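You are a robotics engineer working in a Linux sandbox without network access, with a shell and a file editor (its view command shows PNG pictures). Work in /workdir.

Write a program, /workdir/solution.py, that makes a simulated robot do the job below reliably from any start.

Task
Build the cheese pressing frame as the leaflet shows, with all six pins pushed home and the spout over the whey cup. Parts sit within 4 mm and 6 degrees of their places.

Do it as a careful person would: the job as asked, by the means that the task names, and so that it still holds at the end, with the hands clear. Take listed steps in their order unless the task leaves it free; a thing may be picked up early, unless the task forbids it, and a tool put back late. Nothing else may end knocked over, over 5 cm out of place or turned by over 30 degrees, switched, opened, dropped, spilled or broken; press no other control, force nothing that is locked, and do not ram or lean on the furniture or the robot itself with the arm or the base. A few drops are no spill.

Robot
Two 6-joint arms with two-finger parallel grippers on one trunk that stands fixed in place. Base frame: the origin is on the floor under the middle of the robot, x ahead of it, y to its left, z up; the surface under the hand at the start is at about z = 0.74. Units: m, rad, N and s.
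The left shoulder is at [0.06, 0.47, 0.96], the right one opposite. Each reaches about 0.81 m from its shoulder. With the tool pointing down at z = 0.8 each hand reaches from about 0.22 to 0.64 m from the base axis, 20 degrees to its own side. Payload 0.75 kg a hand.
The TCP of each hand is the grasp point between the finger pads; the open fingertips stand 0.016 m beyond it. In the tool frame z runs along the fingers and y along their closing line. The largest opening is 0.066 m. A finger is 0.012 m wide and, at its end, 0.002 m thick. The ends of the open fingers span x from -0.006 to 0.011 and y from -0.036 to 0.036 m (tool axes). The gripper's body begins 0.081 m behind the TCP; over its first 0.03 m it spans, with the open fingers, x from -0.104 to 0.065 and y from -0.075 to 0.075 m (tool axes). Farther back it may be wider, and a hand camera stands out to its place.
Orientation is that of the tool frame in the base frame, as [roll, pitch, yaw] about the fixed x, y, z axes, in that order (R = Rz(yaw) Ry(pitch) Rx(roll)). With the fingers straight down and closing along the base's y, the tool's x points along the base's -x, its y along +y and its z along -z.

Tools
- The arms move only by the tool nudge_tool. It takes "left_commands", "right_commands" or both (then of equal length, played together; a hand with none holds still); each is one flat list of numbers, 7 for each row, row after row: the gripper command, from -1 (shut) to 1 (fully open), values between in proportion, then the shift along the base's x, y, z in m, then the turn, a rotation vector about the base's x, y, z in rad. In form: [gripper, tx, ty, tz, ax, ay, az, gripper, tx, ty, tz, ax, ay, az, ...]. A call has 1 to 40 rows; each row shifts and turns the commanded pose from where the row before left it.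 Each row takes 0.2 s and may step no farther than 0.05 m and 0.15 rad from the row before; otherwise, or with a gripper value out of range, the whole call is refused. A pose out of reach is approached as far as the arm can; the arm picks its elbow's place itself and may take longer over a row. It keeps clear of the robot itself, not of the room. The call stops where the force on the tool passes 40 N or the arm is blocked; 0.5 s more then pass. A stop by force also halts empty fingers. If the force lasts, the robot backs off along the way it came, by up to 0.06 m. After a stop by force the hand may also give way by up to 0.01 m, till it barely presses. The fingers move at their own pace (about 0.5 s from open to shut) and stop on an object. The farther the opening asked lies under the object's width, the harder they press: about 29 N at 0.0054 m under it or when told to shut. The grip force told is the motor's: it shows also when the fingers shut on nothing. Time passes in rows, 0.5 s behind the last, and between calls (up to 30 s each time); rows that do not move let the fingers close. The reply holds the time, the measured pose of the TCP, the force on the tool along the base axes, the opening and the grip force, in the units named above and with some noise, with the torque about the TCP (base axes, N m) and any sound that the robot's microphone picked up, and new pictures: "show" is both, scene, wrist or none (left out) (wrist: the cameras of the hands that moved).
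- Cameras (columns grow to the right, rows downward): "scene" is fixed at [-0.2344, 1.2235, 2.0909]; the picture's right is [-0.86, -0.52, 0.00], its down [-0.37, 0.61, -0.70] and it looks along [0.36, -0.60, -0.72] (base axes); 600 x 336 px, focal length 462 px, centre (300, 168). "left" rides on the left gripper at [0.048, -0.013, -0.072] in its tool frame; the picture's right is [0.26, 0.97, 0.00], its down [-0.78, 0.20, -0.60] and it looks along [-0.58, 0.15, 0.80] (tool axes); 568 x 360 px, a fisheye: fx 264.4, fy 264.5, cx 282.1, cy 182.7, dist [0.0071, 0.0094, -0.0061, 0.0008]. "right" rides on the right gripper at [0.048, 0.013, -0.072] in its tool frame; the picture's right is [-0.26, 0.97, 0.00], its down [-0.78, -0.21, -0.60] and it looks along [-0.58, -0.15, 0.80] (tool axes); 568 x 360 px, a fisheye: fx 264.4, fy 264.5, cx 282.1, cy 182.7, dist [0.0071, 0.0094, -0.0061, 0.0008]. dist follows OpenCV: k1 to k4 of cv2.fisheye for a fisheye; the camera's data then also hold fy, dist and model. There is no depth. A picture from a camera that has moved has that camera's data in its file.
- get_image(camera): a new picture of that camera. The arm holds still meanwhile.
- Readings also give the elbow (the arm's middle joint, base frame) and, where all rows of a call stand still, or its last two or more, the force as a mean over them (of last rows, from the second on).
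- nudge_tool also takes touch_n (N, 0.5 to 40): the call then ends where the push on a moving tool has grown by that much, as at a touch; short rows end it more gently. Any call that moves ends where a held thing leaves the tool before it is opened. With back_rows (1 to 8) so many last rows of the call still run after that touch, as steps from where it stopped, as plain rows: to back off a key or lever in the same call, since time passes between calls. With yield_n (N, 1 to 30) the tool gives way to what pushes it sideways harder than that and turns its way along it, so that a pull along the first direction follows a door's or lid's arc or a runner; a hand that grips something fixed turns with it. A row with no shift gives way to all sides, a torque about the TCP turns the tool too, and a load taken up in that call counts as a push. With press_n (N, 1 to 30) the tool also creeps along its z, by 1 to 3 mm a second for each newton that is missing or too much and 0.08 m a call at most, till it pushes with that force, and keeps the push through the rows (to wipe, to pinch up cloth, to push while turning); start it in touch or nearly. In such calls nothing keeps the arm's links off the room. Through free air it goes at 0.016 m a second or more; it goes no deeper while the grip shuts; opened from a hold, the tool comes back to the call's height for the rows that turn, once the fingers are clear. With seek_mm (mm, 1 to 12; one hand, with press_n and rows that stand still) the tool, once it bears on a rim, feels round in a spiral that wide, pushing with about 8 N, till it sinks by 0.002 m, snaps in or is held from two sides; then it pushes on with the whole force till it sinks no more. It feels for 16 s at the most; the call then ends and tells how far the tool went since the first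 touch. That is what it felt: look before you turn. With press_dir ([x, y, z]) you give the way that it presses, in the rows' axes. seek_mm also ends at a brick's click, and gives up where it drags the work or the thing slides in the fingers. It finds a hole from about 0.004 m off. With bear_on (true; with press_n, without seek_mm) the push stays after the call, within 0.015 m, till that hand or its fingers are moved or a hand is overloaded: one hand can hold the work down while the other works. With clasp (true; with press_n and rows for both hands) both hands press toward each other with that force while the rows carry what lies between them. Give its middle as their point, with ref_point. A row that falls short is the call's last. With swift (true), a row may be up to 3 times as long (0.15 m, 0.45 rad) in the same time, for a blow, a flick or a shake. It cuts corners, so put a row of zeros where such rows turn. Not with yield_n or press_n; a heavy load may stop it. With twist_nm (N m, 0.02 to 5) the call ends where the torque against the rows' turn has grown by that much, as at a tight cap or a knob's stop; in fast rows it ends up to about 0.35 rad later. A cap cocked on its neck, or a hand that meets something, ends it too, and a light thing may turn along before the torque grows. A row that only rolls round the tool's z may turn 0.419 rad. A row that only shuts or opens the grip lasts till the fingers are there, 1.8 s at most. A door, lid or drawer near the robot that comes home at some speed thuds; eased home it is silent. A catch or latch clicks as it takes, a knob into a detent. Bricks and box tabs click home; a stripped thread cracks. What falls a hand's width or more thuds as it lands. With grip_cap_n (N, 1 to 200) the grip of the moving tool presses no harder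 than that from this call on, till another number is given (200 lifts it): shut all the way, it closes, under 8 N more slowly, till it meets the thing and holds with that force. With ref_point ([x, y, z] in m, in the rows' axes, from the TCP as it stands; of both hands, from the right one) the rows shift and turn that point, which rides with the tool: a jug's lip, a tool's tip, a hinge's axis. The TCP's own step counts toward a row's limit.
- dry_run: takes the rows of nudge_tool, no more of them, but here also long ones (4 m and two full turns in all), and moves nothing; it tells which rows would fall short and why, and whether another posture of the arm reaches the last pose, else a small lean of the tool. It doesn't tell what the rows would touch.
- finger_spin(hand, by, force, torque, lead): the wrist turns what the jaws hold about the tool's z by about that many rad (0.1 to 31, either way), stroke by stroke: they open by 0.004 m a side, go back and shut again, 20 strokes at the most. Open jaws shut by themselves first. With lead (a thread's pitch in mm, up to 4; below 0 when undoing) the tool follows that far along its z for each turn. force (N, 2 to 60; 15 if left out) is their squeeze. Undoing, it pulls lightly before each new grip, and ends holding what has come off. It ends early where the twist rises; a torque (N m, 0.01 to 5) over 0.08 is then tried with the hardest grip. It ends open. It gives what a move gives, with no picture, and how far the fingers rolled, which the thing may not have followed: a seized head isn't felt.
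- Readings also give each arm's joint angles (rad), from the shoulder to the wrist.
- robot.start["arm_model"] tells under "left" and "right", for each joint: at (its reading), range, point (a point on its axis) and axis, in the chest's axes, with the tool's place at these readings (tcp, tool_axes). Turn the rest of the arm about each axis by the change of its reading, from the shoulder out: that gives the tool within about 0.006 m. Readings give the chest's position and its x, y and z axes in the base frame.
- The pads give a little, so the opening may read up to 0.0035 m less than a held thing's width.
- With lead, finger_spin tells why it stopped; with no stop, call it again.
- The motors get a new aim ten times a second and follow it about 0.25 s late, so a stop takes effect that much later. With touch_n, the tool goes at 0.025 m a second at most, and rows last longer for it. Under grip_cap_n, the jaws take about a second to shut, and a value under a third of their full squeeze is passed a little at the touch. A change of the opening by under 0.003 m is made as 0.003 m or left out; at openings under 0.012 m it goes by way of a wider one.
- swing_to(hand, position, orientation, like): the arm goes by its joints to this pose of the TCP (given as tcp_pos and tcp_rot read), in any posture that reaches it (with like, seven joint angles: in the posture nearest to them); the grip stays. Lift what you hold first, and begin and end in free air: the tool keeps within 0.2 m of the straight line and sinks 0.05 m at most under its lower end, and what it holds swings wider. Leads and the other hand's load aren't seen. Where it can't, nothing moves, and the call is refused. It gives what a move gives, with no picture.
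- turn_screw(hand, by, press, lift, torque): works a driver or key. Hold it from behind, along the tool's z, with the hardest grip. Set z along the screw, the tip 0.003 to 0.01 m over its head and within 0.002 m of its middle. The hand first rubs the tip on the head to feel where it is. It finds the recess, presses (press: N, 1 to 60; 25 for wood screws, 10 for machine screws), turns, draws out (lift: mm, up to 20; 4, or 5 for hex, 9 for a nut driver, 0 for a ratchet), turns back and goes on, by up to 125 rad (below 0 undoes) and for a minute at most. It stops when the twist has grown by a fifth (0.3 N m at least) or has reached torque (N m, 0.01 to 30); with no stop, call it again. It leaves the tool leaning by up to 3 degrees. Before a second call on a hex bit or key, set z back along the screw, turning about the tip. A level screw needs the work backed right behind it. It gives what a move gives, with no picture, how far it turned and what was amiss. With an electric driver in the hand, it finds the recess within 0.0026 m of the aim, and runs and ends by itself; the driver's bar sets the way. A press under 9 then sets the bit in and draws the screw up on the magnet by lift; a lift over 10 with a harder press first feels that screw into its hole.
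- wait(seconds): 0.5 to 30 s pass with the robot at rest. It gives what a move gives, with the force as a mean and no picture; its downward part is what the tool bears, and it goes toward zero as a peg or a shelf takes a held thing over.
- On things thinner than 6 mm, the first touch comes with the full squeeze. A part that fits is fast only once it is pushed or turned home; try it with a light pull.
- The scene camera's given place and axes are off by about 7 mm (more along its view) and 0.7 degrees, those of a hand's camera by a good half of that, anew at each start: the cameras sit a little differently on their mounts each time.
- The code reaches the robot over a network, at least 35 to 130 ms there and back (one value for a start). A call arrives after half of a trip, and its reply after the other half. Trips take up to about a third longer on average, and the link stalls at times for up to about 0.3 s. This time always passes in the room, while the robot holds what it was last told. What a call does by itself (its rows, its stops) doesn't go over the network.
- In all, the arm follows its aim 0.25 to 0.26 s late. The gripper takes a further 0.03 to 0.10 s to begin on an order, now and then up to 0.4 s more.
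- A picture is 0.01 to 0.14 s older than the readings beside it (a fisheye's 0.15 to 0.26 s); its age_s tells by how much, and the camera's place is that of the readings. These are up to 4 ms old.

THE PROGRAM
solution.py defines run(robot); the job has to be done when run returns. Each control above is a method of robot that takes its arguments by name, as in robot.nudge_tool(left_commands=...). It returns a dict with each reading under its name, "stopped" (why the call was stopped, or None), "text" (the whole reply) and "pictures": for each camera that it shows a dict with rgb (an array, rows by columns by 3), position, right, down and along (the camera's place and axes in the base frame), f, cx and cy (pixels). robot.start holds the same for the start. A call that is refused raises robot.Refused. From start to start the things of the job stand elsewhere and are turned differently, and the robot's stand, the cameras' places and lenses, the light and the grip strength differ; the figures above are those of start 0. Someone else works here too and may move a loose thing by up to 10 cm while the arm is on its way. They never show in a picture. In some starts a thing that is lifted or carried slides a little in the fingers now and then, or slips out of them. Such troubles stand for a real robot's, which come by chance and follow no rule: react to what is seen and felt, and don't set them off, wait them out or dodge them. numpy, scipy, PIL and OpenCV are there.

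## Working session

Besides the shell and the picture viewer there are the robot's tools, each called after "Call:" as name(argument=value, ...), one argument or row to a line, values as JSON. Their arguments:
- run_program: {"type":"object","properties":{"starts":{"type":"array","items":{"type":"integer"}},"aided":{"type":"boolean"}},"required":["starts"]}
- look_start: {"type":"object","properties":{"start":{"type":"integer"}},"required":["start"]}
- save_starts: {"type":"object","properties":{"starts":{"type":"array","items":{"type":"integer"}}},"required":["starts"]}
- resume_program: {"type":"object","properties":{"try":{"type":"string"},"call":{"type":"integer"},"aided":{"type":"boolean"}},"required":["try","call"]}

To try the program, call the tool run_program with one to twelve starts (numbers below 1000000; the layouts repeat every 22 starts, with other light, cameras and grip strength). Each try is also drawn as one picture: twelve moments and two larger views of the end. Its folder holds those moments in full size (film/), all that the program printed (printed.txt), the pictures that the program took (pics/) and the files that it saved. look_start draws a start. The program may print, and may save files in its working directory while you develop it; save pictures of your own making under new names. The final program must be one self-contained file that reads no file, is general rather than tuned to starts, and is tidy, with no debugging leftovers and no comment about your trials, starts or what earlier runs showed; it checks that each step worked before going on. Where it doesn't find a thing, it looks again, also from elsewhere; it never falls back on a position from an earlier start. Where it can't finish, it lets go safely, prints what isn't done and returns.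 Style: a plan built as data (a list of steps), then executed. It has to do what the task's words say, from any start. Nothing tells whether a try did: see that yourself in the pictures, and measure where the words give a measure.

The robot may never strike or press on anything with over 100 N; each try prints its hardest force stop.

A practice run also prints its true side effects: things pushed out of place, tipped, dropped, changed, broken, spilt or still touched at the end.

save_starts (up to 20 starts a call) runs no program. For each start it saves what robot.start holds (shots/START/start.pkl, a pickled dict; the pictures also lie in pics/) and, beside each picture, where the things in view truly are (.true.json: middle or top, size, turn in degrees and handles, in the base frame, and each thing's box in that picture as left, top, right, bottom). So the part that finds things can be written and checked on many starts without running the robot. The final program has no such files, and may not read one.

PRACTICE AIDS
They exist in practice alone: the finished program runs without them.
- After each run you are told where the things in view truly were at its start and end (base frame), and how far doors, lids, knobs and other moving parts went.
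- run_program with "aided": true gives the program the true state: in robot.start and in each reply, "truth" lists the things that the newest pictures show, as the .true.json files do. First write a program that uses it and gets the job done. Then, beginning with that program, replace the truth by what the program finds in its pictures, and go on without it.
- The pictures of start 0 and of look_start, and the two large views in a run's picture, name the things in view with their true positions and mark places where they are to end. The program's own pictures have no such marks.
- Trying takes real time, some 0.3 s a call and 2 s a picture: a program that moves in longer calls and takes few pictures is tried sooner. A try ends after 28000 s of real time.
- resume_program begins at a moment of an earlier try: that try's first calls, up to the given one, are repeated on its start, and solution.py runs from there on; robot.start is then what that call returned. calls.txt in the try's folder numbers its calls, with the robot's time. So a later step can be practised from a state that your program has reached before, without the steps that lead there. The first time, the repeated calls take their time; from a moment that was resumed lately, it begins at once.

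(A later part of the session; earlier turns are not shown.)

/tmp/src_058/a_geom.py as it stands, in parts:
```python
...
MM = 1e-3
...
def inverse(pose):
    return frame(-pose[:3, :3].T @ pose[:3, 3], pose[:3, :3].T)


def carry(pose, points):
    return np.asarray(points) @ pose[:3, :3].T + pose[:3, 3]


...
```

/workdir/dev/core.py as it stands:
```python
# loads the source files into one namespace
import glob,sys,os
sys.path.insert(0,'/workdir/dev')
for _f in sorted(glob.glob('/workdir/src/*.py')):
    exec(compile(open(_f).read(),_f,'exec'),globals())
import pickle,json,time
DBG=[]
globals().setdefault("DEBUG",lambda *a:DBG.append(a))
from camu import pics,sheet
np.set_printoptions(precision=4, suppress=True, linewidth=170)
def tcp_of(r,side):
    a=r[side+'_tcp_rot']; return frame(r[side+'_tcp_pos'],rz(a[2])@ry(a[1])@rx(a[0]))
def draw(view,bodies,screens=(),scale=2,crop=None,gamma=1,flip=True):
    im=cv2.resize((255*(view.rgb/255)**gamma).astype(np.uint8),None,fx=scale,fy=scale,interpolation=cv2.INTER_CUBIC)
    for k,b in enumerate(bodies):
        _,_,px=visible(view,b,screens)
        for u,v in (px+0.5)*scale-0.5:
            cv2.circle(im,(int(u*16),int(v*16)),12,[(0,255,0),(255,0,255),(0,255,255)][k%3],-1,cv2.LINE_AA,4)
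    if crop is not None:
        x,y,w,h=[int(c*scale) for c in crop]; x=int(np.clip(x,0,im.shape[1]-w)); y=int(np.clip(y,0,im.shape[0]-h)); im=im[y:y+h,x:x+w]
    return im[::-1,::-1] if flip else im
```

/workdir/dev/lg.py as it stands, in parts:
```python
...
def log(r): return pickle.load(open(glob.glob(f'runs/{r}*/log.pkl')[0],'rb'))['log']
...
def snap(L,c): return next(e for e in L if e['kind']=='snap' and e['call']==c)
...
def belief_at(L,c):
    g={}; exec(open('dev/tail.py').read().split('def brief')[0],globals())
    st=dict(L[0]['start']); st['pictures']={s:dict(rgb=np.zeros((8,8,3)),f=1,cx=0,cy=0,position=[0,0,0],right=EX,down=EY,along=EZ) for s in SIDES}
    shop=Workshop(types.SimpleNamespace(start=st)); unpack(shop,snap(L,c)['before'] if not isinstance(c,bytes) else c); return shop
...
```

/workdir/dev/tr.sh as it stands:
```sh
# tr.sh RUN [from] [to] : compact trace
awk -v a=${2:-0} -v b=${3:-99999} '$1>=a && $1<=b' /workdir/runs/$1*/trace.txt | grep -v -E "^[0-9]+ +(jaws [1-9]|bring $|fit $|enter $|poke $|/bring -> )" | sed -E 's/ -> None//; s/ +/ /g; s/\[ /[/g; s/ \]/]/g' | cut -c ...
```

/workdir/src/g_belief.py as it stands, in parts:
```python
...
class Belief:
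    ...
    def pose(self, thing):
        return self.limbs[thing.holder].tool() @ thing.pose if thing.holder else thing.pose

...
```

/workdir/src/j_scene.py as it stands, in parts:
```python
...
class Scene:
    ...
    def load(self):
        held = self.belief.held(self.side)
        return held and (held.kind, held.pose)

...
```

Call:
run_program(
  starts=[70],
)

```text
start 70: the program ran to its end; ended at 1722 s after 940 calls; force stops 0; side effects: none; picture: runs/064_start70/film.png
truly, at the start (base frame, m): tall post middle [0.622, 0.377, 0.753], turned 78.0 degrees; short post middle [0.496, 0.315, 0.753], turned 69.0 degrees; spouted dish middle [0.578, -0.209, 0.754], turned 6.0 degrees; baby cheese mould middle [0.594, -0.483, 0.77], turned 137.0 degrees; blue follower middle [0.457, -0.167, 0.755], turned -84.0 degrees; guide bar middle [0.416, 0.354, 0.749], turned -90.0 degrees; forked plunger middle [0.305, 0.364, 0.75], turned -121.0 degrees; press lever middle [0.601, 0.063, 0.751], turned 127.0 degrees; weight peg middle [0.678, -0.355, 0.78], turned 128.0 degrees; knobbed pin middle [0.368, 0.089, 0.748], turned 147.0 degrees; knobbed pin middle [0.312, 0.061, 0.748], turned -19.0 degrees; knobbed pin middle [0.49, -0.331, 0.748], turned -107.0 degrees; knobbed pin middle [0.377, -0.038, 0.748], turned -71.0 degrees; knobbed pin middle [0.29, -0.156, 0.748], turned -173.0 degrees; knobbed pin middle [0.407, -0.498, 0.748], turned -65.0 degrees; large iron weight middle [0.467, -0.26, 0.748], turned -98.0 degrees
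truly, at the end (base frame, m): tall post middle [0.481, 0.083, 0.859], turned 90.0 degrees; short post middle [0.48, -0.086, 0.838], turned 89.0 degrees; spouted dish middle [0.462, -0.001, 0.774], turned -86.0 degrees; baby cheese mould middle [0.481, 0.001, 0.794], turned -114.0 degrees; blue follower middle [0.482, 0.002, 0.821], turned -165.0 degrees; guide bar middle [0.48, -0.003, 0.885], turned -90.0 degrees; forked plunger middle [0.48, -0.003, 0.895], turned 89.0 degrees; press lever middle [0.481, -0.038, 0.937], turned -90.0 degrees; weight peg middle [0.48, -0.157, 0.967], turned -130.0 degrees; knobbed pin middle [0.478, 0.081, 0.903], turned -90.0 degrees; knobbed pin middle [0.471, 0.085, 0.783], turned -89.0 degrees; knobbed pin middle [0.479, -0.005, 0.939], turned -90.0 degrees; knobbed pin middle [0.476, 0.08, 0.942], turned -88.0 degrees; knobbed pin middle [0.472, -0.085, 0.782], turned -92.0 degrees; knobbed pin middle [0.477, -0.087, 0.902], turned -88.0 degrees; large iron weight middle [0.48, -0.157, 0.954], turned -128.0 degrees
calls 940 pics 207 real 2044 s, in calls 1914 s; shortpost@45 tallpost@75 rightsock@112 leftsocke@149 cup@184 dish@225 mould@260 follower@290 guidebar@322 rightbarp@376 leftbarpi@415 plunger@485 lever@516 lever@542 pivotpin@631 pivotpin@649 plungerpi@690 peg@742 largeweig@773 middlingw@805 smallweig@839 recheck@869
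```

```bash
cd /workdir; grep -E "review|SETBACK|poke" runs/064*/trace.txt | cut -c1-130; bash dev/tr.sh 064 225 260 | cut -c1-150
```

```text
75 review  -> True off[-0.7 -0.6 -0.5] rot[ 0.4 -0.3  0.7] h-0.5
112 review  -> True off[-0.3  1.2  1.4] rot[-0.7 -0.2 -0.9] h1.4
149 review  -> True off[-0.8  0.3  0.1] rot[-0.  -2.3  0.1] h0.8
184 review  -> True off[-0.9 -0.  -0. ] rot[-0.  -2.5 -0.4] h0.9
225 review  -> True off[-1.1 -0.4  0.9] rot[ 0.4 -1.  -0. ] h0.9
260 review  -> True off[ 0.  -0.7  1.3] rot[ 0.1 -0.1  3.9] h1.3
290 review  -> True off[ 0.3 -0.1 -0.6] rot[-0.  -0.2 -0. ] h-0.6
322 review  -> True off[0.4 0.4 1.4] rot[-0.   0.3 -0. ] h1.4
376 review  -> True off[-0.7  0.4 -0.2] rot[-0.2  0.6 -0. ] h-0.2
415 review  -> True off[-1.1 -0.3 -0.5] rot[-0.  -2.3  1.2] h1.2
451 review  -> True off[-2.2  0.7 -0.2] rot[-0.  -2.1  0.4] h2.3
451 poke 
465 /poke -> left 
468 review  -> True off[-3.1 -0.3  0.1] rot[-0.  -2.4  0.3] h3.1
468 poke 
482 /poke -> left 
485 review  -> True off[-1.3 -0.3  0.1] rot[-0.  -2.6 -0.2] h1.3
516 review  -> True off[-0.1  0.9  0.1] rot[-0.7 -0.   0.2] h0.1
631 review  -> True off[0.2 1.6 0.6] rot[-1.3  0.5  0.5] h-1.2
682 review  -> True off[-1.  -0.4  0.2] rot[-0.  -2.8 -0.3] h1.1
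690  review  -> True off[ 0.2 -0.2 -0.7] rot[0.3 0.9 0.3] h-0.3
725 review  -> True off[-1.3 -0.1 -0.3] rot[-0.1 -3.   1.8] h1.3
725 poke 
739 /poke -> right 
742 review  -> True off[-1.3 -0.5 -0.3] rot[ 0.  -3.1  2. ] h1.3
773 review  -> True off[ 0.3 -0.8  3. ] rot[-0.1 -0.2 -0. ] h3.0
805 review  -> True off[-0.8 -0.9 -4.6] rot[ 1.2 -0.9 -0. ] h-4.6
839 review  -> True off[0.3 0.2 0.6] rot[-0.5  0.1  0. ] h0.6
869 review  -> True off[-0.8 -1.   2.5] rot[ 1.3 -1.2 -0.1] h2.6
872 review  -> True off[-1.3 -1.  -0.2] rot[ 0.5 -2.5  1.2] h1.3
876 review  -> True off[-3.9 -0.3  0.2] rot[ 0.  -1.7  0.6] h3.9
876 poke 
890 /poke -> left 
893 review  -> True off[-1.8  0.5 -0.4] rot[-0.  -1.6  1.6] h1.9
895 review  -> True off[ 0.1  0.3 -0.4] rot[ 0.  -2.5 -0.1] h-0.0
898 review  -> True off[-1.  -1.  -0.6] rot[-0.  -3.1  0.7] h1.1
901 review  -> True off[-1.8 -0.2  0.2] rot[-0.  -1.8  0.8] h1.8
901 poke 
915 /poke -> left 
918 review  -> True off[-1.3 -0.2  0.3] rot[-0.  -1.8  0.9] h1.3
921 review  -> True off[-3.8  0.1  0.1] rot[ 0.  -2.4 -0.9] h3.8
921 poke 
935 /poke -> right 
939 review  -> True off[-0.6  0.   0.1] rot[-0.  -2.6 -0.4] h0.6
225 look l 12 dtool [0.2 0. 0.7]
225 review -> True off[-1.1 -0.4 0.9] rot[0.4 -1. -0.] h0.9
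225 ==== STEP dish call 225
225 next_move dish -> move dish 1.2 
225 take dish right c0.0+0.7 w4 gap24 z[43 -25 -87] x[75 -43 50] at[-32 -37 24]
229 travel_to err[1.4 -1.5 0.2 -0.1 -0.1 -0.]
230 look r 8 dtool [0.5 -0.4 0.4]
232 glide err[-1. 0.8 -0.4 -0. -0.3 0.2]
233 look r 5 dtool [0.5 0.3 0.]
234 glide err[-0.6 -0.4 -0. -0.1 0.2 0.1]
235 steer err[1.6 -0.9 1.3 -0.1 0.1 0.1]
236 steer err[0.3 -0.3 -0.3 -0.2 0.2 0.2]
237 jaws 0.0m 1.5
238 glide err[-2.5 -0.6 -5.7 -0.1 0.7 -0.1]
239 look r 7 held:True dtool [0.5 -0.3 0.] dheld [-1.5 0.1 0.1 -0.2 -0.2 0.2]
242 travel_to err[-0.4 -0.1 -2.8 0.2 0.1 -0.2]
243 look r 8 held:True dtool [-0.3 0.3 -0.] dheld [-0.1 -0. 0.3 -0.2 0.1 0.6]
244 glide err[3.9 0.9 1. 0.5 -0.2 0.3]
245 look r 8 held:True dtool [0.3 -0.2 0.] dheld [-0. 0. 0. 0. 0.1 0.]
246 steer err[-2.4 -2.4 -2.6 -0. 0.1 0.1]
247 steer err[0.3 -0.6 -0.3 0.3 -0.2 -0.]
248 steer err[-1. -0.6 -2.6 0.3 -0.1 0.2]
249 steer err[0.9 0.6 1.4 0.1 -0.3 -0.]
250 steer err[0.9 0.7 1.5 0.1 -0.2 -0.]
251 steer err[-0.1 0. 1.4 -0.2 -0.1 0.]
252 push 1.5N err[0.3 0. 1.3 0. -0.4 0.2]
252 slide -1.0m -> 0.5m 
253 look r 8 held:True dtool [0.2 0.3 0.] dheld [-0. -0.1 -0.6 0.4 -0.5 -0.3]
255 look r 8 held:True dtool [-0. 0.1 -0.1] dheld [0. -0. 0.2 -0.1 -0.1 0.2]
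257 glide err[1.9 1. 2.2 0.2 -0.3 -0.3]
260 look r 12 dtool [-0.8 -0.2 -0.2]
260 review -> True off[0. -0.7 1.3] rot[0.1 -0.1 3.9] h1.3
260 ==== STEP mould call 260
260 next_move mould -> move mould 0.1 
260 take mould right c0.0+0.1 w4 gap24 z[0 -50 -87] x[0 -87 50] at[36 8 60]
```

View /workdir/runs/064_start70/film.png

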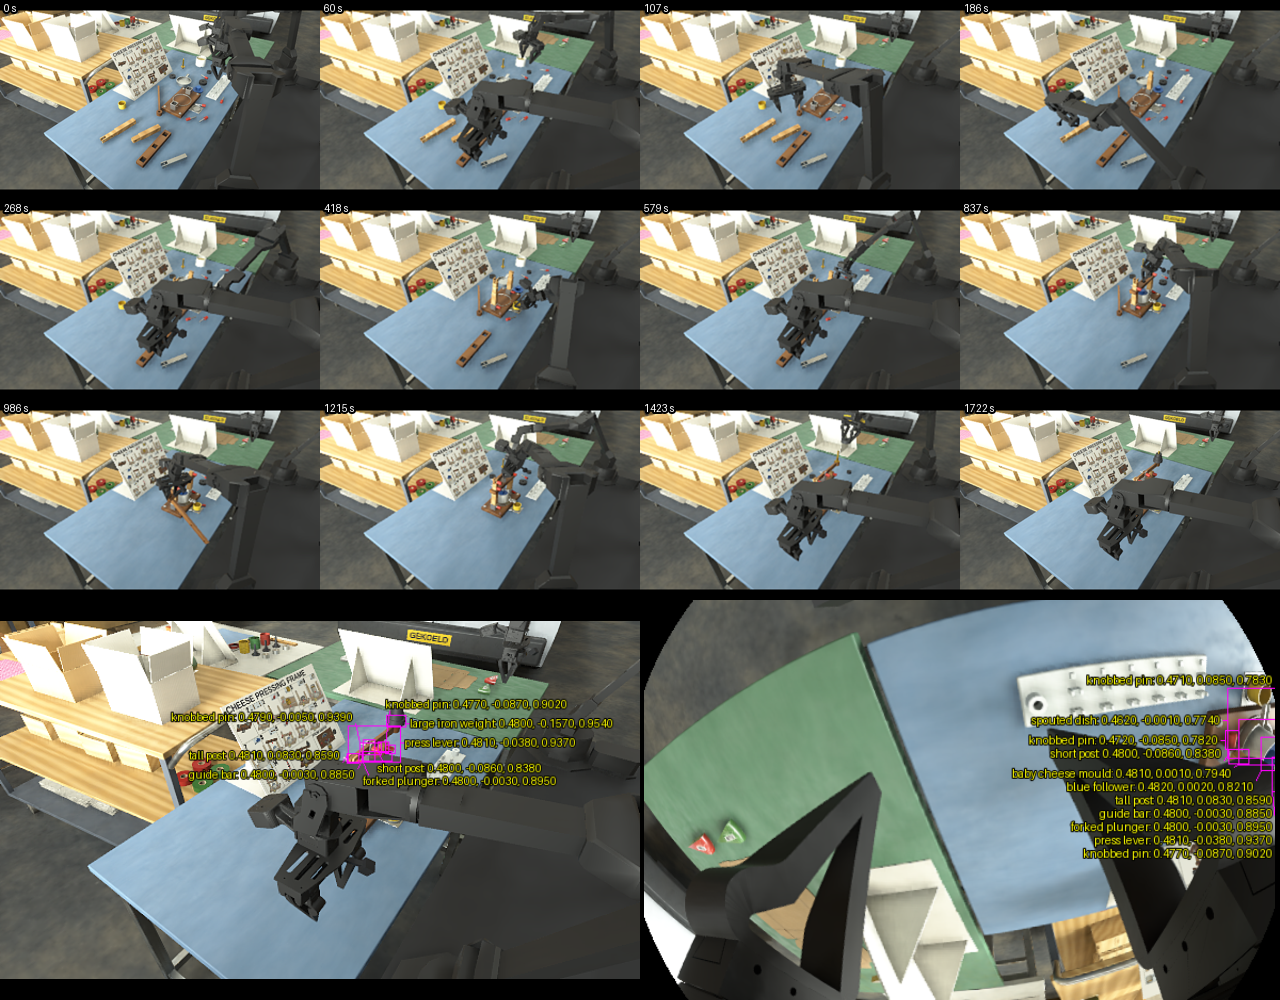

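```bash
cd /workdir/dev; cat > lean.py <<'E'
from lg import *
np.set_printoptions(precision=1,suppress=True,linewidth=200,floatmode='fixed')
for r in sys.argv[1:]:
    d=pickle.load(open(glob.glob(f'runs/{r}*/log.pkl')[0],'rb')); L=d['log']; print(r)
    names={e['call']:e['text'].split('STEP ')[-1][:14] for e in L if e['kind']=='say' and '====' in e['text']}
    for c in sorted(d['ck']):
        s=belief_at(L,d['ck'][c]); P=s.parts
        if 'guide bar' not in P: continue
        B=inverse(P['base'].pose); o=''
        for k,pt,nom in (('tall post',(0,0,180.6),(0,85,200.6)),('guide bar',(0,0,0),(0,0,134.8)),('plunger',(0,0,0),(0,0,96)),('plunger',(0,0,104),(0,0,200)),('lever',(0,0,10.8),(0,0,200.6)),('lever',(0,-150.2,10.8),(0,-150.2,200.6))):
            if k in P: o+=f" {k[:4]}{carry(B@s.belief.pose(P[k]),np.array(pt)*MM)*1e3-nom}"
        print(f'{c:4d} {names.get(c,""):14s}',o)
E
python lean.py 064 050 051_start90
```

```text
064
 376 right bar pin   tall[-0.2 -0.3  0.8] guid[-0.7 -0.1  0.2]
 415 left bar pin c  tall[-0.2  0.3  1.0] guid[-0.4  0.5  1.1]
 485 plunger call 4  tall[-0.9  1.1  1.1] guid[-0.7  1.5  1.2]
 516 lever call 516  tall[-0.8  2.5  1.2] guid[-0.8  1.4  1.1] plun[-0.6  1.5  1.3] plun[-1.2  2.9  1.3]
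 542 lever call 542  tall[-0.5  2.1  1.3] guid[-0.6  1.3  1.1] plun[-0.5  1.4  1.4] plun[-1.0  2.7  1.3]
 631 pivot pin call  tall[-0.4  0.6  1.6] guid[-0.9  0.4  1.1] plun[-0.2  1.2  0.7] plun[-1.1  0.9  0.6] leve[-1.1  1.1  1.7] leve[ -1.0   3.1 -22.7]
 649 pivot pin call  tall[-1.0  0.4  1.5] guid[-0.7 -0.3  1.0] plun[-0.4  0.9  0.3] plun[-0.8  0.3  0.3] leve[-0.1  1.1  3.0] leve[-0.3  1.2  8.5]
 690 plunger pin ca  tall[-0.4  1.6  1.5] guid[-0.4 -0.5  1.0] plun[-0.2  0.4  0.4] plun[0.4 0.1 0.4] leve[0.4 0.7 0.1] leve[ 2.4  0.7 -2.2]
 742 peg call 742    tall[-0.8  0.9  1.2] guid[ 0.1 -0.7  1.1] plun[-0.4  0.3  0.5] plun[-0.5 -0.4  0.5] leve[0.1 0.7 0.2] leve[ 1.9  0.7 -1.5]
 773 large weight c  tall[-0.7  0.7  1.2] guid[ 0.1 -0.6  1.1] plun[-0.4  0.2  0.4] plun[-0.5 -0.5  0.4] leve[0.3 0.2 0.1] leve[ 2.0  0.2 -1.9]
 805 middling weigh  tall[-0.9  0.5  1.2] guid[-0.1 -0.8  1.1] plun[-0.4  0.2  0.4] plun[-0.7 -1.0  0.4] leve[ 0.2 -0.1  0.0] leve[ 2.6  0.0 -3.6]
 839 small weight c  tall[-1.3 -0.4  1.2] guid[-0.2 -0.9  1.2] plun[-0.6  0.1  0.3] plun[-0.8 -2.6  0.3] leve[ 0.0 -1.4 -0.1] leve[ 3.2 -1.1 -9.0]
 869 ==== RECHECK    tall[-1.2 -0.5  1.1] guid[-0.2 -1.0  1.2] plun[-0.6  0.0  0.3] plun[-0.8 -2.9  0.2] leve[ 0.1 -1.9 -0.2] leve[ 2.5 -1.6 -9.3]
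 939                 tall[-0.5 -3.3  2.2] guid[ 0.2 -1.4  1.5] plun[0.0 0.0 0.1] plun[ 0.1 -4.2  0.0] leve[ 0.4 -4.0 -0.5] leve[ 1.5 -3.8 -8.9]
 940                 tall[-0.5 -3.3  2.2] guid[ 0.2 -1.4  1.5] plun[0.0 0.0 0.1] plun[ 0.1 -4.2  0.0] leve[ 0.4 -4.0 -0.5] leve[ 1.5 -3.8 -8.9]
050
 405 right bar pin   tall[-0.4 -0.5  1.3] guid[ 0.5 -1.2  1.1]
 457 left bar pin c  tall[-0.0  0.3  1.4] guid[-0.2 -1.5  1.3]
 478 left bar pin c  tall[-0.0  0.3  1.4] guid[-0.2 -1.5  1.3]
 530 plunger call 5  tall[-0.5  0.2  1.5] guid[-0.6 -1.0  1.3]
 542 plunger call 5  tall[-0.5  0.2  1.5] guid[-0.5 -1.0  1.3]
 577 lever call 577  tall[-0.9  1.1  1.5] guid[-0.8 -1.2  1.3] plun[-0.2 -0.8  2.6] plun[-0.9  0.6  2.6]
 599 lever call 599  tall[-1.0  1.0  1.5] guid[-0.8 -1.2  1.3] plun[-0.2 -0.8  2.6] plun[-0.9  0.6  2.6]
 655 pivot pin call  tall[0.0 1.0 1.6] guid[-0.6 -1.2  1.3] plun[-0.2 -1.0  1.8] plun[-1.1 -0.9  1.8] leve[-1.0  0.1  2.5] leve[ -0.6   2.1 -22.3]
 679 pivot pin call  tall[-0.0  1.0  1.6] guid[-0.6 -1.2  1.3] plun[-0.3 -1.0  1.8] plun[-1.1 -1.0  1.8] leve[-1.0  0.1  2.5] leve[ -0.7   2.1 -22.3]
 697 pivot pin call  tall[-0.4  0.7  1.5] guid[-0.5 -1.6  1.3] plun[-0.4 -1.2  1.6] plun[-1.3 -0.8  1.6] leve[-0.9  0.8  5.4] leve[-2.2  0.9 12.7]
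 745 plunger pin ca  tall[0.2 1.7 1.3] guid[-0.3 -1.3  1.3] plun[ 0.0 -1.1  1.2] plun[ 0.0 -1.3  1.2] leve[-0.0 -0.4  0.4] leve[ 0.6 -0.4 -1.9]
 803 peg call 803    tall[-0.2 -0.7  1.2] guid[ 0.3 -0.4  1.2] plun[ 0.3 -0.6  1.2] plun[-0.1  0.2  1.2] leve[ 0.5 -0.1 -0.2] leve[ 2.8 -0.0 -2.0]
 833 large weight c  tall[-0.5 -0.1  1.2] guid[ 0.3 -0.2  1.2] plun[ 0.4 -0.6  1.1] plun[-0.0 -0.6  1.1] leve[ 0.7 -0.2 -0.4] leve[ 3.3 -0.2 -2.7]
 863 middling weigh  tall[-0.5 -0.3  1.2] guid[ 0.3 -0.3  1.2] plun[ 0.2 -0.6  1.1] plun[-0.2 -0.7  1.1] leve[ 0.5 -0.3 -0.4] leve[ 3.3 -0.2 -3.6]
 892 small weight c  tall[-0.1  0.0  1.2] guid[ 0.5 -0.2  1.3] plun[ 0.2 -0.6  1.0] plun[-0.6 -1.6  1.0] leve[ 0.8 -1.0 -0.4] leve[ 3.1 -0.9 -7.3]
 924 ==== RECHECK    tall[-0.4 -0.5  1.2] guid[ 0.3 -0.3  1.4] plun[ 0.3 -0.5  1.0] plun[-0.2 -2.4  1.0] leve[ 0.6 -1.3 -0.5] leve[ 3.8 -1.1 -8.0]
 973                 tall[-0.3 -2.5  1.9] guid[ 0.3 -0.6  1.6] plun[ 0.6 -0.3  1.0] plun[ 0.2 -1.9  1.0] leve[ 1.0 -2.6 -0.5] leve[ 2.8 -2.4 -7.6]
 974                 tall[-0.3 -2.5  1.9] guid[ 0.3 -0.6  1.6] plun[ 0.6 -0.3  1.0] plun[ 0.2 -1.9  1.0] leve[ 1.0 -2.6 -0.5] leve[ 2.8 -2.4 -7.6]
051_start90
 508 right bar pin   tall[ 0.0 -0.5  1.2] guid[ 0.2 -0.1  1.1]
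 558 left bar pin c  tall[0.1 1.3 1.3] guid[ 0.1 -0.3  1.3]
 607 plunger call 6  tall[-0.7  0.2  1.3] guid[-0.6 -0.4  1.4]
 635 lever call 635  tall[-0.6  1.0  1.4] guid[-0.5 -0.2  1.4] plun[-0.0  0.1  1.7] plun[-0.6  1.2  1.7]
 694 pivot pin call  tall[-0.4  0.4  1.4] guid[-0.6 -1.1  1.3] plun[ 0.1 -0.8  1.2] plun[-0.3 -0.5  1.2] leve[-0.1 -1.3  1.8] leve[  0.9   0.6 -22.3]
 717 pivot pin call  tall[-0.2  0.4  1.4] guid[-0.5 -1.1  1.3] plun[ 0.1 -0.9  1.2] plun[-0.1 -0.6  1.2] leve[ 0.1 -1.5  1.8] leve[  1.5   0.5 -22.5]
 743 pivot pin call  tall[-1.0  0.5  1.3] guid[-0.5 -1.2  1.3] plun[-0.2 -0.7  1.2] plun[-0.6 -0.7  1.2] leve[-0.4  1.3  5.4] leve[ 0.9  1.6 14.1]
 783 plunger pin ca  tall[-0.8  0.7  1.3] guid[-0.6 -1.0  1.3] plun[-0.3 -0.8  1.3] plun[-1.4 -0.8  1.3] leve[-1.5 -0.9  0.8] leve[-1.9 -0.8 -1.8]
 805 plunger pin ca  tall[-0.8  0.7  1.3] guid[-0.6 -1.0  1.3] plun[-0.3 -0.8  1.3] plun[-1.4 -0.8  1.3] leve[-1.5 -0.9  0.8] leve[-1.9 -0.8 -1.8]
 839 peg call 839    tall[-0.4  0.7  1.3] guid[-0.6 -0.8  1.3] plun[-0.3 -0.5  1.2] plun[-1.2 -0.2  1.2] leve[-1.4 -0.4  0.5] leve[-3.0 -0.4 -1.9]
 865 large weight c  tall[-0.5  0.6  1.3] guid[-0.6 -0.9  1.3] plun[-0.3 -0.6  1.1] plun[-1.4 -0.4  1.1] leve[-1.6 -0.4  0.5] leve[-4.1 -0.3 -1.6]
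 895 middling weigh  tall[-0.5  0.6  1.3] guid[-0.7 -0.9  1.3] plun[-0.3 -0.6  1.1] plun[-1.4 -0.4  1.1] leve[-1.5 -0.5  0.6] leve[-5.2 -0.3 -3.6]
 925 small weight c  tall[0.2 0.1 1.3] guid[-0.6 -0.8  1.4] plun[-0.4 -0.7  1.0] plun[-1.3 -2.2  1.0] leve[-1.5 -1.4  0.5] leve[-4.5 -1.3 -6.5]
 953 ==== RECHECK    tall[0.5 0.3 1.4] guid[-0.7 -0.7  1.5] plun[-0.7 -0.5  1.1] plun[-1.6 -2.8  1.0] leve[-1.7 -2.0  0.5] leve[-4.1 -1.8 -7.4]
 996                 tall[-0.7 -3.2  2.3] guid[-0.8 -1.2  1.7] plun[-0.4 -0.3  0.8] plun[-1.4 -2.8  0.8] leve[-1.3 -3.1 -0.2] leve[-2.7 -2.9 -7.6]
 998                 tall[-0.7 -3.2  2.3] guid[-0.8 -1.2  1.7] plun[-0.4 -0.3  0.8] plun[-1.4 -2.8  0.8] leve[-1.3 -3.1 -0.2] leve[-2.7 -2.9 -7.6]
```

```bash
cd /workdir
grep -n "def take\|Workshop.take\|def draw" dev/plan1.py
```

```text
9:    def draw(s,*a): pass
11:    def take(s,t,pick):
```

Call:
run_program(
  starts=[62,63],
)

```text
start 62: the program ran to its end; ended at 1901 s after 975 calls; force stops 0; side effects: none; picture: runs/065_start62/film.png
truly, at the start (base frame, m): tall post middle [0.627, 0.472, 0.753], turned 59.0 degrees; short post middle [0.527, 0.485, 0.753], turned 87.0 degrees; spouted dish middle [0.553, -0.091, 0.754], turned -4.0 degrees; baby cheese mould middle [0.548, -0.341, 0.77], turned 110.0 degrees; blue follower middle [0.423, -0.026, 0.755], turned -102.0 degrees; guide bar middle [0.411, 0.463, 0.749], turned -89.0 degrees; forked plunger middle [0.334, 0.485, 0.75], turned -79.0 degrees; press lever middle [0.568, 0.161, 0.751], turned -75.0 degrees; weight peg middle [0.253, -0.075, 0.788], turned -95.0 degrees; knobbed pin middle [0.372, -0.184, 0.748], turned -32.0 degrees; knobbed pin middle [0.355, -0.051, 0.748], turned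 179.0 degrees; knobbed pin middle [0.314, 0.155, 0.753], turned 68.0 degrees; knobbed pin middle [0.422, -0.278, 0.748], turned -125.0 degrees; knobbed pin middle [0.28, 0.077, 0.748], turned -91.0 degrees; knobbed pin middle [0.607, -0.189, 0.748], turned -84.0 degrees; large iron weight middle [0.375, -0.313, 0.748], turned -94.0 degrees
truly, at the end (base frame, m): tall post middle [0.43, 0.233, 0.859], turned 90.0 degrees; short post middle [0.43, 0.064, 0.838], turned 90.0 degrees; spouted dish middle [0.412, 0.15, 0.775], turned -90.0 degrees; baby cheese mould middle [0.43, 0.149, 0.794], turned 94.0 degrees; blue follower middle [0.431, 0.149, 0.821], turned 152.0 degrees; guide bar middle [0.431, 0.147, 0.885], turned 90.0 degrees; forked plunger middle [0.431, 0.147, 0.895], turned 90.0 degrees; press lever middle [0.431, 0.113, 0.937], turned -90.0 degrees; weight peg middle [0.43, -0.006, 0.968], turned -63.0 degrees; knobbed pin middle [0.427, 0.231, 0.942], turned -90.0 degrees; knobbed pin middle [0.421, 0.235, 0.783], turned -89.0 degrees; knobbed pin middle [0.428, 0.063, 0.902], turned -90.0 degrees; knobbed pin middle [0.422, 0.065, 0.782], turned -90.0 degrees; knobbed pin middle [0.427, 0.232, 0.903], turned -89.0 degrees; knobbed pin middle [0.429, 0.146, 0.939], turned -87.0 degrees; large iron weight middle [0.43, -0.006, 0.954], turned -164.0 degrees
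dish: the right arm was stopped: stopped in row 7 (right hand): the held thing left the tool; the commanded pose is now the measured one
calls 975 pics 218 real 1968 s, in calls 1816 s; shortpost@58 tallpost@90 rightsock@121 leftsocke@156 cup@195 cup@217 dish@254 dish@277 dish@291 dish@315 mould@348 mould@372 follower@405 guidebar@438 rightbarp@488 leftbarpi@527 plunger@577 lever@608 pivotpin@653 pivotpin@677 pivotpin@697 plungerpi@755 peg@789 largeweig@823 middlingw@858 smallweig@891 recheck@922

start 63: the program ran to its end; ended at 2054 s after 1140 calls; force stops 0; side effects: none; picture: runs/065_start63/film.png
truly, at the start (base frame, m): tall post middle [0.608, 0.518, 0.753], turned 61.0 degrees; short post middle [0.51, 0.482, 0.753], turned 90.0 degrees; spouted dish middle [0.577, -0.003, 0.754], turned 14.0 degrees; baby cheese mould middle [0.545, -0.238, 0.77], turned -89.0 degrees; blue follower middle [0.433, -0.03, 0.755], turned 73.0 degrees; guide bar middle [0.435, 0.601, 0.749], turned 75.0 degrees; forked plunger middle [0.329, 0.531, 0.75], turned -106.0 degrees; press lever middle [0.582, 0.234, 0.751], turned 99.0 degrees; weight peg middle [0.256, -0.317, 0.78], turned 154.0 degrees; knobbed pin middle [0.426, -0.246, 0.748], turned 8.0 degrees; knobbed pin middle [0.296, 0.059, 0.748], turned 103.0 degrees; knobbed pin middle [0.289, 0.173, 0.748], turned -28.0 degrees; knobbed pin middle [0.361, -0.314, 0.748], turned 13.0 degrees; knobbed pin middle [0.22, -0.22, 0.748], turned 48.0 degrees; knobbed pin middle [0.38, -0.14, 0.748], turned 52.0 degrees; large iron weight middle [0.416, -0.121, 0.748], turned -85.0 degrees
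truly, at the end (base frame, m): tall post middle [0.431, 0.233, 0.859], turned 90.0 degrees; short post middle [0.43, 0.064, 0.838], turned 90.0 degrees; spouted dish middle [0.411, 0.149, 0.775], turned -90.0 degrees; baby cheese mould middle [0.43, 0.15, 0.794], turned -49.0 degrees; blue follower middle [0.43, 0.15, 0.821], turned 75.0 degrees; guide bar middle [0.431, 0.147, 0.885], turned 90.0 degrees; forked plunger middle [0.431, 0.146, 0.895], turned 90.0 degrees; press lever middle [0.432, 0.111, 0.937], turned -90.0 degrees; weight peg middle [0.432, -0.007, 0.968], turned 37.0 degrees; knobbed pin middle [0.422, 0.065, 0.782], turned -89.0 degrees; knobbed pin middle [0.428, 0.232, 0.903], turned -91.0 degrees; knobbed pin middle [0.422, 0.235, 0.783], turned -89.0 degrees; knobbed pin middle [0.427, 0.063, 0.902], turned -90.0 degrees; knobbed pin middle [0.426, 0.23, 0.942], turned 90.0 degrees; knobbed pin middle [0.429, 0.145, 0.939], turned -91.0 degrees; large iron weight middle [0.432, -0.008, 0.954], turned -162.0 degrees
plunger pin: the jaws have not caught the pin
plunger pin: the pin is not where it was
calls 1140 pics 245 real 2185 s, in calls 1994 s; shortpost@37 tallpost@67 rightsock@98 leftsocke@132 cup@187 dish@246 dish@267 dish@287 dish@307 dish@331 mould@366 mould@389 follower@420 guidebar@454 rightbarp@503 leftbarpi@539 plunger@592 lever@623 lever@645 pivotpin@755 pivotpin@778 pivotpin@796 plungerpi@857 plungerpi@872 plungerpi@875 peg@947 largeweig@977 middlingw@1013 smallweig@1044 recheck@1076
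```

```bash
cd /workdir; for r in 065_start62 065_start63; do echo $r; grep -E "review|SETBACK|poke|STEP (piv|plunger pin|peg)|RECHECK" runs/$r/trace.txt | awk '$1>690' | grep -v "/poke" | cut -c1-110; done
```

```text
065_start62
697 ==== STEP pivot pin call 697
729 review  -> True off[-1.3 -0.2  0. ] rot[ 0.  -2.8 -0.2] h1.3
729 poke 
746 review  -> True off[-0.9 -0.1  0. ] rot[ 0.  -2.6 -0.1] h1.0
755  review  -> True off[-0.1  1.  -1.6] rot[ 1.1 -0.  -0. ] h-0.2
755 ==== STEP plunger pin call 755
789 review  -> True off[-0.8 -0.3 -0.2] rot[ 0.1 -3.3  1.3] h0.9
789 ==== STEP peg call 789
823 review  -> True off[-0.3  0.1  1.9] rot[-0.1 -0.5 -0. ] h1.9
858 review  -> True off[-0.5 -1.3 -2.8] rot[ 1.2 -0.7 -0. ] h-2.8
891 review  -> True off[0.4 0.2 0.7] rot[-0.6  0.  -0. ] h0.6
922 review  -> True off[0.1 0.2 0.2] rot[-0.4  0.2  0. ] h0.2
922 ==== RECHECK
927 review  -> True off[-1.2 -0.2 -0. ] rot[-0.  -3.1 -1. ] h1.3
929 review  -> True off[-2.4 -0.2 -0.1] rot[-0.  -1.6  0.2] h2.4
929 poke 
947 review  -> True off[-2.  -0.3  0.2] rot[-0.  -2.   0.7] h2.0
949 review  -> True off[-0.8  0.5 -0.5] rot[-0.  -2.1  0.4] h0.8
951 review  -> True off[-0.8 -0.2  0.1] rot[ 0.  -2.7  0.1] h0.8
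953 review  -> True off[-0.7 -0.3  0.3] rot[-0.  -1.6  1. ] h0.7
953 review  -> None off[-1.  -0.  -0.1] rot[ 0.  -2.5 -0. ] h1.0
953 poke 
973 review  -> True off[-0.3  0.3  0.2] rot[ 0.  -2.4  0.1] h0.3
065_start63
755 review  -> True off[ 0.1  0.4 -0.5] rot[-0.4  0.3  0.2] h-1.1
755 ==== STEP pivot pin call 755
778 ==== STEP pivot pin call 778
796 ==== STEP pivot pin call 796
831 review  -> True off[-1.5  0.3 -0.6] rot[ 0.1 -2.9 -0.9] h1.6
831 poke 
848 review  -> True off[-0.9 -1.2  0.5] rot[ 0.1 -2.8 -1.8] h1.0
857  review  -> True off[ 0.7 -0.7 -1. ] rot[ 0.6 -0.3  0.8] h-0.1
857 ==== STEP plunger pin call 857
872 SETBACK the jaws have not caught the pin
872 ==== STEP plunger pin call 872
875 SETBACK the pin is not where it was
875 ==== STEP plunger pin call 875
928 review  -> True off[-11.2   0.7  -0. ] rot[-0.2 -2.3  0.7] h11.3
928 poke 
947 review  -> True off[-1.2  0.4 -0.1] rot[-0.3 -2.5 -0.5] h1.2
947 ==== STEP peg call 947
977 review  -> True off[-0.7 -0.3  2.4] rot[ 0.5 -0.7 -0. ] h2.4
1013 review  -> True off[ 0.  -0.7 -2. ] rot[ 0.6 -0.3 -0. ] h-2.0
1044 review  -> True off[ 0.2 -0.1 -1.8] rot[0.4 0.2 0. ] h-1.8
1076 review  -> True off[-0.2  0.  -1.7] rot[-0.2 -0.3 -0. ] h-1.7
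1076 ==== RECHECK
1079 review  -> True off[-1.4  0.2 -0.2] rot[-0.5 -3.1 -0.3] h1.5
1081 review  -> True off[-3.7 -0.6  0.1] rot[-0.  -1.3  1. ] h3.7
1081 poke 
1098 review  -> True off[-1.7 -0.4  0.2] rot[-0.  -2.1  1. ] h1.8
1100 review  -> True off[-0.4  0.5 -0.5] rot[ 0.  -2.5 -0.2] h0.4
1102 review  -> True off[-0.9 -0.3  0.3] rot[-0.  -2.3  0.7] h0.9
1104 review  -> True off[-2.  -0.1  0.1] rot[ 0.  -2.2  0.2] h2.0
1104 poke 
1123 review  -> True off[-1.2 -0.2  0. ] rot[-0.  -1.9  0.9] h1.2
1123 review  -> None off[-1.  -0.  -0.1] rot[ 0.  -2.5  0. ] h1.0
1123 poke 
1138 review  -> None off[-1.  -0.  -0.1] rot[ 0.  -2.5  0. ] h1.0
```

```bash
cd /workdir; cat dev/tr.sh; bash dev/tr.sh 065_start63 1076 1140 | cut -c1-120; bash dev/tr.sh 065_start63 857 876 | cut -c1-150
```

```text
# tr.sh RUN [from] [to] : compact trace
awk -v a=${2:-0} -v b=${3:-99999} '$1>=a && $1<=b' /workdir/runs/$1*/trace.txt | grep -v -E "^[0-9]+ +(jaws [1-9]|bring $|fit $|enter $|poke $|/bring -> )" | sed -E 's/ -> None//; s/ +/ /g; s/\[ /[/g; s/ \]/]/g' | cut -c1-170
1076 look r 12 dtool [-0.4 0.4 0.1]
1076 review -> True off[-0.2 0. -1.7] rot[-0.2 -0.3 -0.] h-1.7
1076 ==== RECHECK
1079 look l 18 dtool [-0.8 1.2 0.3]
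1079 review -> True off[-1.4 0.2 -0.2] rot[-0.5 -3.1 -0.3] h1.5
1081 look l 19 dtool [0.4 1. -0.6]
1081 review -> True off[-3.7 -0.6 0.1] rot[-0. -1.3 1.] h3.7
1082 jaws 0.0m 0.0
1084 travel_to err[-0.9 0.3 -3.1 0.4 0.1 -0.1]
1085 look l 16 dtool [-0.2 0.5 -0.5]
1086 steer err[0.9 0. 0.1 0.4 0. -0.6]
1087 steer err[-0.4 0.5 -0.5 0.5 0. -0.5]
1088 push 1.0N err[0.1 -1. 0.9 0.1 0.1 -0.3]
1089 push 2.0N err[1.4 -0.7 1.3 -0.1 -0. 0.]
1090 push 3.0N err[-0.3 -1.5 1. 0.1 0.1 -0.4]
1091 push 4.0N err[0.1 -3.6 1.1 -0.4 -0.1 -0.7]
1093 steer err[1.3 -0.2 3.4 -0.6 -0.3 -0.6]
1094 glide err[0. -0.5 0.3 -0.1 0.1 -0.3]
1095 /poke -> left 
1098 look l 17 dtool [-0.2 1.2 -0.7]
1098 review -> True off[-1.7 -0.4 0.2] rot[-0. -2.1 1.] h1.8
1100 look l 17 dtool [0.4 0.4 -0.6]
1100 review -> True off[-0.4 0.5 -0.5] rot[0. -2.5 -0.2] h0.4
1102 look l 12 dtool [-0.9 1.3 0.4]
1102 review -> True off[-0.9 -0.3 0.3] rot[-0. -2.3 0.7] h0.9
1104 look l 14 dtool [0.7 0.8 -0.4]
1104 review -> True off[-2. -0.1 0.1] rot[0. -2.2 0.2] h2.0
1105 jaws 0.0m 0.0
1108 travel_to err[-0.1 -0.4 1.2 -0.2 0.2 -0.]
1109 look l 8 dtool [0.4 0.8 0.]
1110 steer err[0.1 -0.5 -0.2 -0.5 0.1 -0.]
1111 steer err[-0.3 -0.3 0.3 -0.5 0.2 -0.1]
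1112 push 1.0N err[-2.7 -0.6 -2.4 0.3 0.2 -0.4]
1113 push 2.0N err[-0.6 -1.6 0.1 0.1 0.1 -0.1]
1114 push 3.0N err[-1.1 -1.8 -1.2 -0. 0. -0.2]
1115 push 4.0N err[0.6 -2.2 0.4 -0. -0.1 -0.3]
1117 steer err[0.5 0.5 0.8 0.3 0. -0.4]
1118 glide err[-0.4 -0.8 0.9 -0.1 -0. -0.]
1119 /poke -> left 
1123 look l 6 dtool [0.3 0.3 0.1]
1123 review -> True off[-1.2 -0.2 0.] rot[-0. -1.9 0.9] h1.2
1123 review off[-1. -0. -0.1] rot[0. -2.5 0.] h1.0
1124 jaws 0.0m 0.0
1127 travel_to err[-0. -0.4 0.3 0. -0.1 0.1]
1128 look l 5 dtool [0.2 0.7 -0.1]
1129 steer err[0. -0.4 -0.3 -0.2 -0.4 -0.1]
1130 steer err[0.2 0.1 0.3 -0.2 -0.5 -0.1]
1131 push 1.0N err[-0.5 -0.6 0.1 -0.1 0.1 -0.2]
1132 push 2.0N err[-0.9 -0.5 -1.4 0.1 0.1 -0.2]
1133 push 3.0N err[-1.2 -1.5 -1.7 0. 0.3 -0.6]
1134 push 4.0N err[-0.7 -1.8 -1.6 -0.1 0.3 -0.5]
1136 steer err[0.7 -0.1 0.8 -0.2 0.7 -0.3]
1137 glide err[0.1 -0.9 0.4 0.2 -0. -0.5]
1138 /poke -> left 
1138 review off[-1. -0. -0.1] rot[0. -2.5 0.] h1.0
857 look l 15 -pin dtool [-0.2 0.3 1.2]
857 review -> True off[0.7 -0.7 -1.] rot[0.6 -0.3 0.8] h-0.1
857 ==== STEP plunger pin call 857
857 next_move pin -> move pin 3.1 via [56.1 -23.2 74.8] 
857 take pin right c0.0+1.3 w22 gap42 z[0 0 -100] x[0 100 0] at[-11 -3 20] MK
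861 travel_to err[0.6 1.1 -0.4 -0.2 -0.1 0.5]
863 look r 7 dtool [0.2 -0.3 -1.]
865 glide err[0.5 -0.7 0.8 0.4 0. -0.4]
866 look r 4 dtool [0.4 0.3 -0.1]
867 glide err[-1.1 -1. -0.6 -0.5 0.2 0.1]
868 steer err[0.6 0.8 0.4 -0.6 0.3 0.1]
869 steer err[0.3 0.4 0.2 -0.9 0.6 0.2]
870 jaws 0.0m 0.0
872 glide err[0.4 0.3 1. -0. 0.2 0.3]
872 /take !! Setback('the jaws have not caught the pin')
872 SETBACK the jaws have not caught the pin
872 ==== STEP plunger pin call 872
872 next_move pin -> move pin 3.6 via [26.2 6.6 74.8] 
872 take pin right c0.4+1.4 w22 gap42 z[0 -26 -97] x[0 97 -26] at[-11 1 21] MK
873 travel_to err[1. 0.1 2.3 0.5 -0.4 -0.2]
875 look r 7 dtool [3. -2.6 0.6]
875 /take !! Setback('the pin is not where it was')
875 SETBACK the pin is not where it was
875 ==== STEP plunger pin call 875
875 next_move pin -> move pin 1.0 
875 take pin right c0.7+0.2 w16 gap27 z[60 0 -80] x[80 0 60] at[-23 0 8]
```

```bash
cd /workdir; python dev/lg.py 065_start63 863 866 875 c=3 s=1.1; cd dev; cat > t1.py <<'E'
from lg import *
np.set_printoptions(precision=1,suppress=True,linewidth=200)
L=log('065_start63')
for c in (863,866,875):
    s=snap(L,c); t=s['tools']['right'][0]
    k,p,r,h=min((x for x in s['things'] if x[0]=='pin'),key=lambda x:np.linalg.norm(x[1][:3,3]-t[:3,3]))
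    print(c,'tool',t[:3,3]*1e3,'pin',p[:3,3]*1e3,'axis',p[:3,0]*100,r)
for e in L:
    if e['kind']=='nudge_tool' and (866<e['call']<873): r=e['r']; print(e['call'],np.array(r['right_tcp_pos'])*1e3,r['right_wrist_force'],r['right_finger_gap'],r['right_grip_force'])
E
python t1.py; cd ..; bash dev/tr.sh 065_start63 623 755 | grep -v -E "steer|jaws" | cut -c1-130 | head -70
```

```text
863 tool [ 404.5 -145.4  826.6] pin [ 393.7 -144.7  747.7] axis [-78.6  61.8  -2.2] True
866 tool [ 404.4 -148.7  790.8] pin [ 393.7 -144.7  747.9] axis [-78.3  62.2  -2.2] True
875 tool [ 394.2 -165.6  829.5] pin [ 404.8 -159.7  748. ] axis [-74.7  65.5 -10.9] True
867 [ 398.7 -153.   780.1] [-0.1, -0.9, 2.7] 0.0419 0.1
868 [ 400.5 -151.2  774.1] [-5.6, -5.7, 1.4] 0.0419 0.1
869 [ 400.4 -151.2  768.7] [-4.6, -5.2, 2.3] 0.0419 0.0
870 [ 402.6 -148.2  771.5] [-3.3, -2.4, 5.5] 0.0 19.8
871 [ 409.8 -154.   772.1] [-0.4, -2.3, 8.6] 0.0409 0.1
872 [ 409.9 -153.   832.9] [1.4, -0.3, -4.6] 0.0412 0.1
623 look l 14 dtool [0.4 -0. -0.5]
623 review -> True off[-0.2 1. 0.] rot[-0.8 -0.2 0.3] h0.0
623 ==== STEP lever call 623
623 next_move lever -> move lever 1.6 via [44.4 50.3 74.] 
623 take lever left c0.0+0.0 w11 gap31 z[0 21 -98] x[0 98 21] at[0 -55 18] MK
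625 travel_to err[1.5 0.1 0.6 -0.1 -0.4 -0.1]
627 look l 5 dtool [-0.3 -0. -0.]
629 glide err[1.4 -2. 1.9 -0. -0.4 0.1]
630 look l 3 dtool [0.5 0.3 0.3]
631 glide err[-2.8 0.9 -2.8 0.1 0.6 -0.2]
635 glide err[0.1 -0.1 -1.2 0. 0.1 0.2]
636 look l 5 held:True dtool [1.7 -0.1 -0.4] dheld [-0.2 0.2 -0.4 -0. 0. 0.]
636 put lever [44.4 50.3 74.]
638 travel_to err[-0.5 -0.4 0.1 -0. -0. -0.1]
639 look l 1 held:True dtool [-0. -0. 0.] dheld [0.2 0.3 2.3 0.2 -0.9 0.3]
640 glide err[-1.3 0.6 -1.8 0.2 0.3 -0.1]
641 push 0.7N err[0.7 -0.2 0.5 -0.1 -0.2 0.1]
644 glide err[1.1 -0.1 2.1 -0.2 -0.4 -0.2]
645 look l 2 dtool [0.4 0.6 0.]
645 ==== STEP lever call 645
645 next_move lever -> move lever 0.0 
645 take lever left c0.0+0.0 w11 gap31 z[0 -21 -98] x[0 -98 21] at[0 43 18]
647 travel_to err[0.6 -0.8 1.4 -0. -0.3 0.1]
649 look l 1 dtool [0.5 0.1 0.1]
651 glide err[-1.7 0.3 -2. -0.1 0.3 0.]
652 look l 1 dtool [0.1 -0.1 0.2]
653 glide err[0.4 0. 0.1 -0.2 0.1 0.1]
657 glide err[0.2 -0.1 0.2 0.1 0. -0.5]
658 look l 1 held:True dtool [-0. 0. -0.2] dheld [0.4 0. -1.3 0.5 0.6 0.]
660 travel_to err[0.6 0.8 1.5 -0.1 -0.4 0.4]
661 look l 7 held:True dtool [-0.5 1. 0.2] dheld [-0.5 0. 0.7 -0.1 -0.3 -0.]
662 glide err[0.3 0.5 0.9 0. -0.2 0.]
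663 look l 8 held:True dtool [-0.1 0.2 0.2] dheld [0.1 0. -0.5 -0.1 0.6 -0.1]
667 dip 
671 look l 7 held:True dtool [0.3 0.4 0.] dheld [-0.3 0. 0.5 0.1 -0.5 0.1]
672 glide err[-0.1 0.4 -1.9 -0.1 0.2 0.4]
673 look l 7 held:True dtool [-0.2 -0.1 -0.3] dheld [0.1 0. -0.2 0.1 0.1 0.1]
677 dip 
682 look l 8 held:True dtool [-0.3 0.3 0.3] dheld [-0. 0.1 0.1 0.1 -0.2 0.1]
684 glide err[-0.7 -0.4 -1. 0.2 -0.1 -0.4]
685 look l 7 held:True dtool [0.2 0.2 -0.2] dheld [-0. -0.1 -0.5 0.3 0.4 -0.]
689 dip 
692 look l 7 held:True dtool [-0.1 -0.2 -0.2] dheld [0.2 0. 0.1 -0.1 -0.2 -0.]
694 glide err[0.3 -0.2 1.1 -0.2 -0.1 -0.]
695 look l 7 held:True dtool [0. 0.1 -0.2] dheld [0.1 0. 0.2 -0. -0.2 0.]
698 dip 
703 look l 8 held:True dtool [-0.9 0.4 0.7] dheld [-0. 0. -0.9 -0. 0.5 0.1]
705 glide err[0.6 -0.5 -1.7 -0. -0. 0.2]
706 look l 7 held:True dtool [0.4 -0. -0.3] dheld [-0.2 0.1 1. -0. -0.8 0.]
709 dip 
713 look l 8 held:True dtool [-0.2 0. -0.2] dheld [0.5 0. -0.1 0.1 0.6 0.1]
715 glide err[0.3 0.4 0.7 -0.2 -0.1 -0.4]
716 look l 7 held:True dtool [0.3 -0.1 0.1] dheld [0.1 0. 0. 0. -0.1 0.]
719 dip 
724 look l 8 held:True dtool [-1.7 0.4 0.1] dheld [-0.5 0. -0. -0.1 -0.9 0.]
726 glide err[0.3 -0.5 -1.6 0.2 0.1 -0.]
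727 look l 7 held:True dtool [0.4 0.1 -0.2] dheld [-0.1 -0. -0.1 0. 0.1 -0.]
730 dip 
735 look l 8 held:True dtool [-1.1 0.3 0.2] dheld [0. 0. -0.2 -0.1 -0.1 0.]
737 glide err[-0.3 0.5 -1.5 0.2 0.3 -0.4]
738 look l 7 held:True dtool [0.5 0.3 0.1] dheld [-0. 0. 0.2 -0. -0.2 -0.]
742 dip 
747 look l 8 held:True dtool [-0. 0.2 0.1] dheld [1.2 0. -0.6 0.1 2.1 0.]
748 push 1.5N err[-0.6 0.2 2.5 0. -0. 0.1]
748 slide -1.0m -> 1.4m 
750 look l 8 held:True dtool [0.7 1. -0.3] dheld [2.5 0.2 -5. 0. 8.1 0.3]
752 glide err[-1. -0.3 1.5 -0.1 -0.1 0.2]
755 look l 13 dtool [-0.8 0.2 1.]
755 review -> True off[0.1 0.4 -0.5] rot[-0.4 0.3 0.2] h-1.1
755 ==== STEP pivot pin call 755
```

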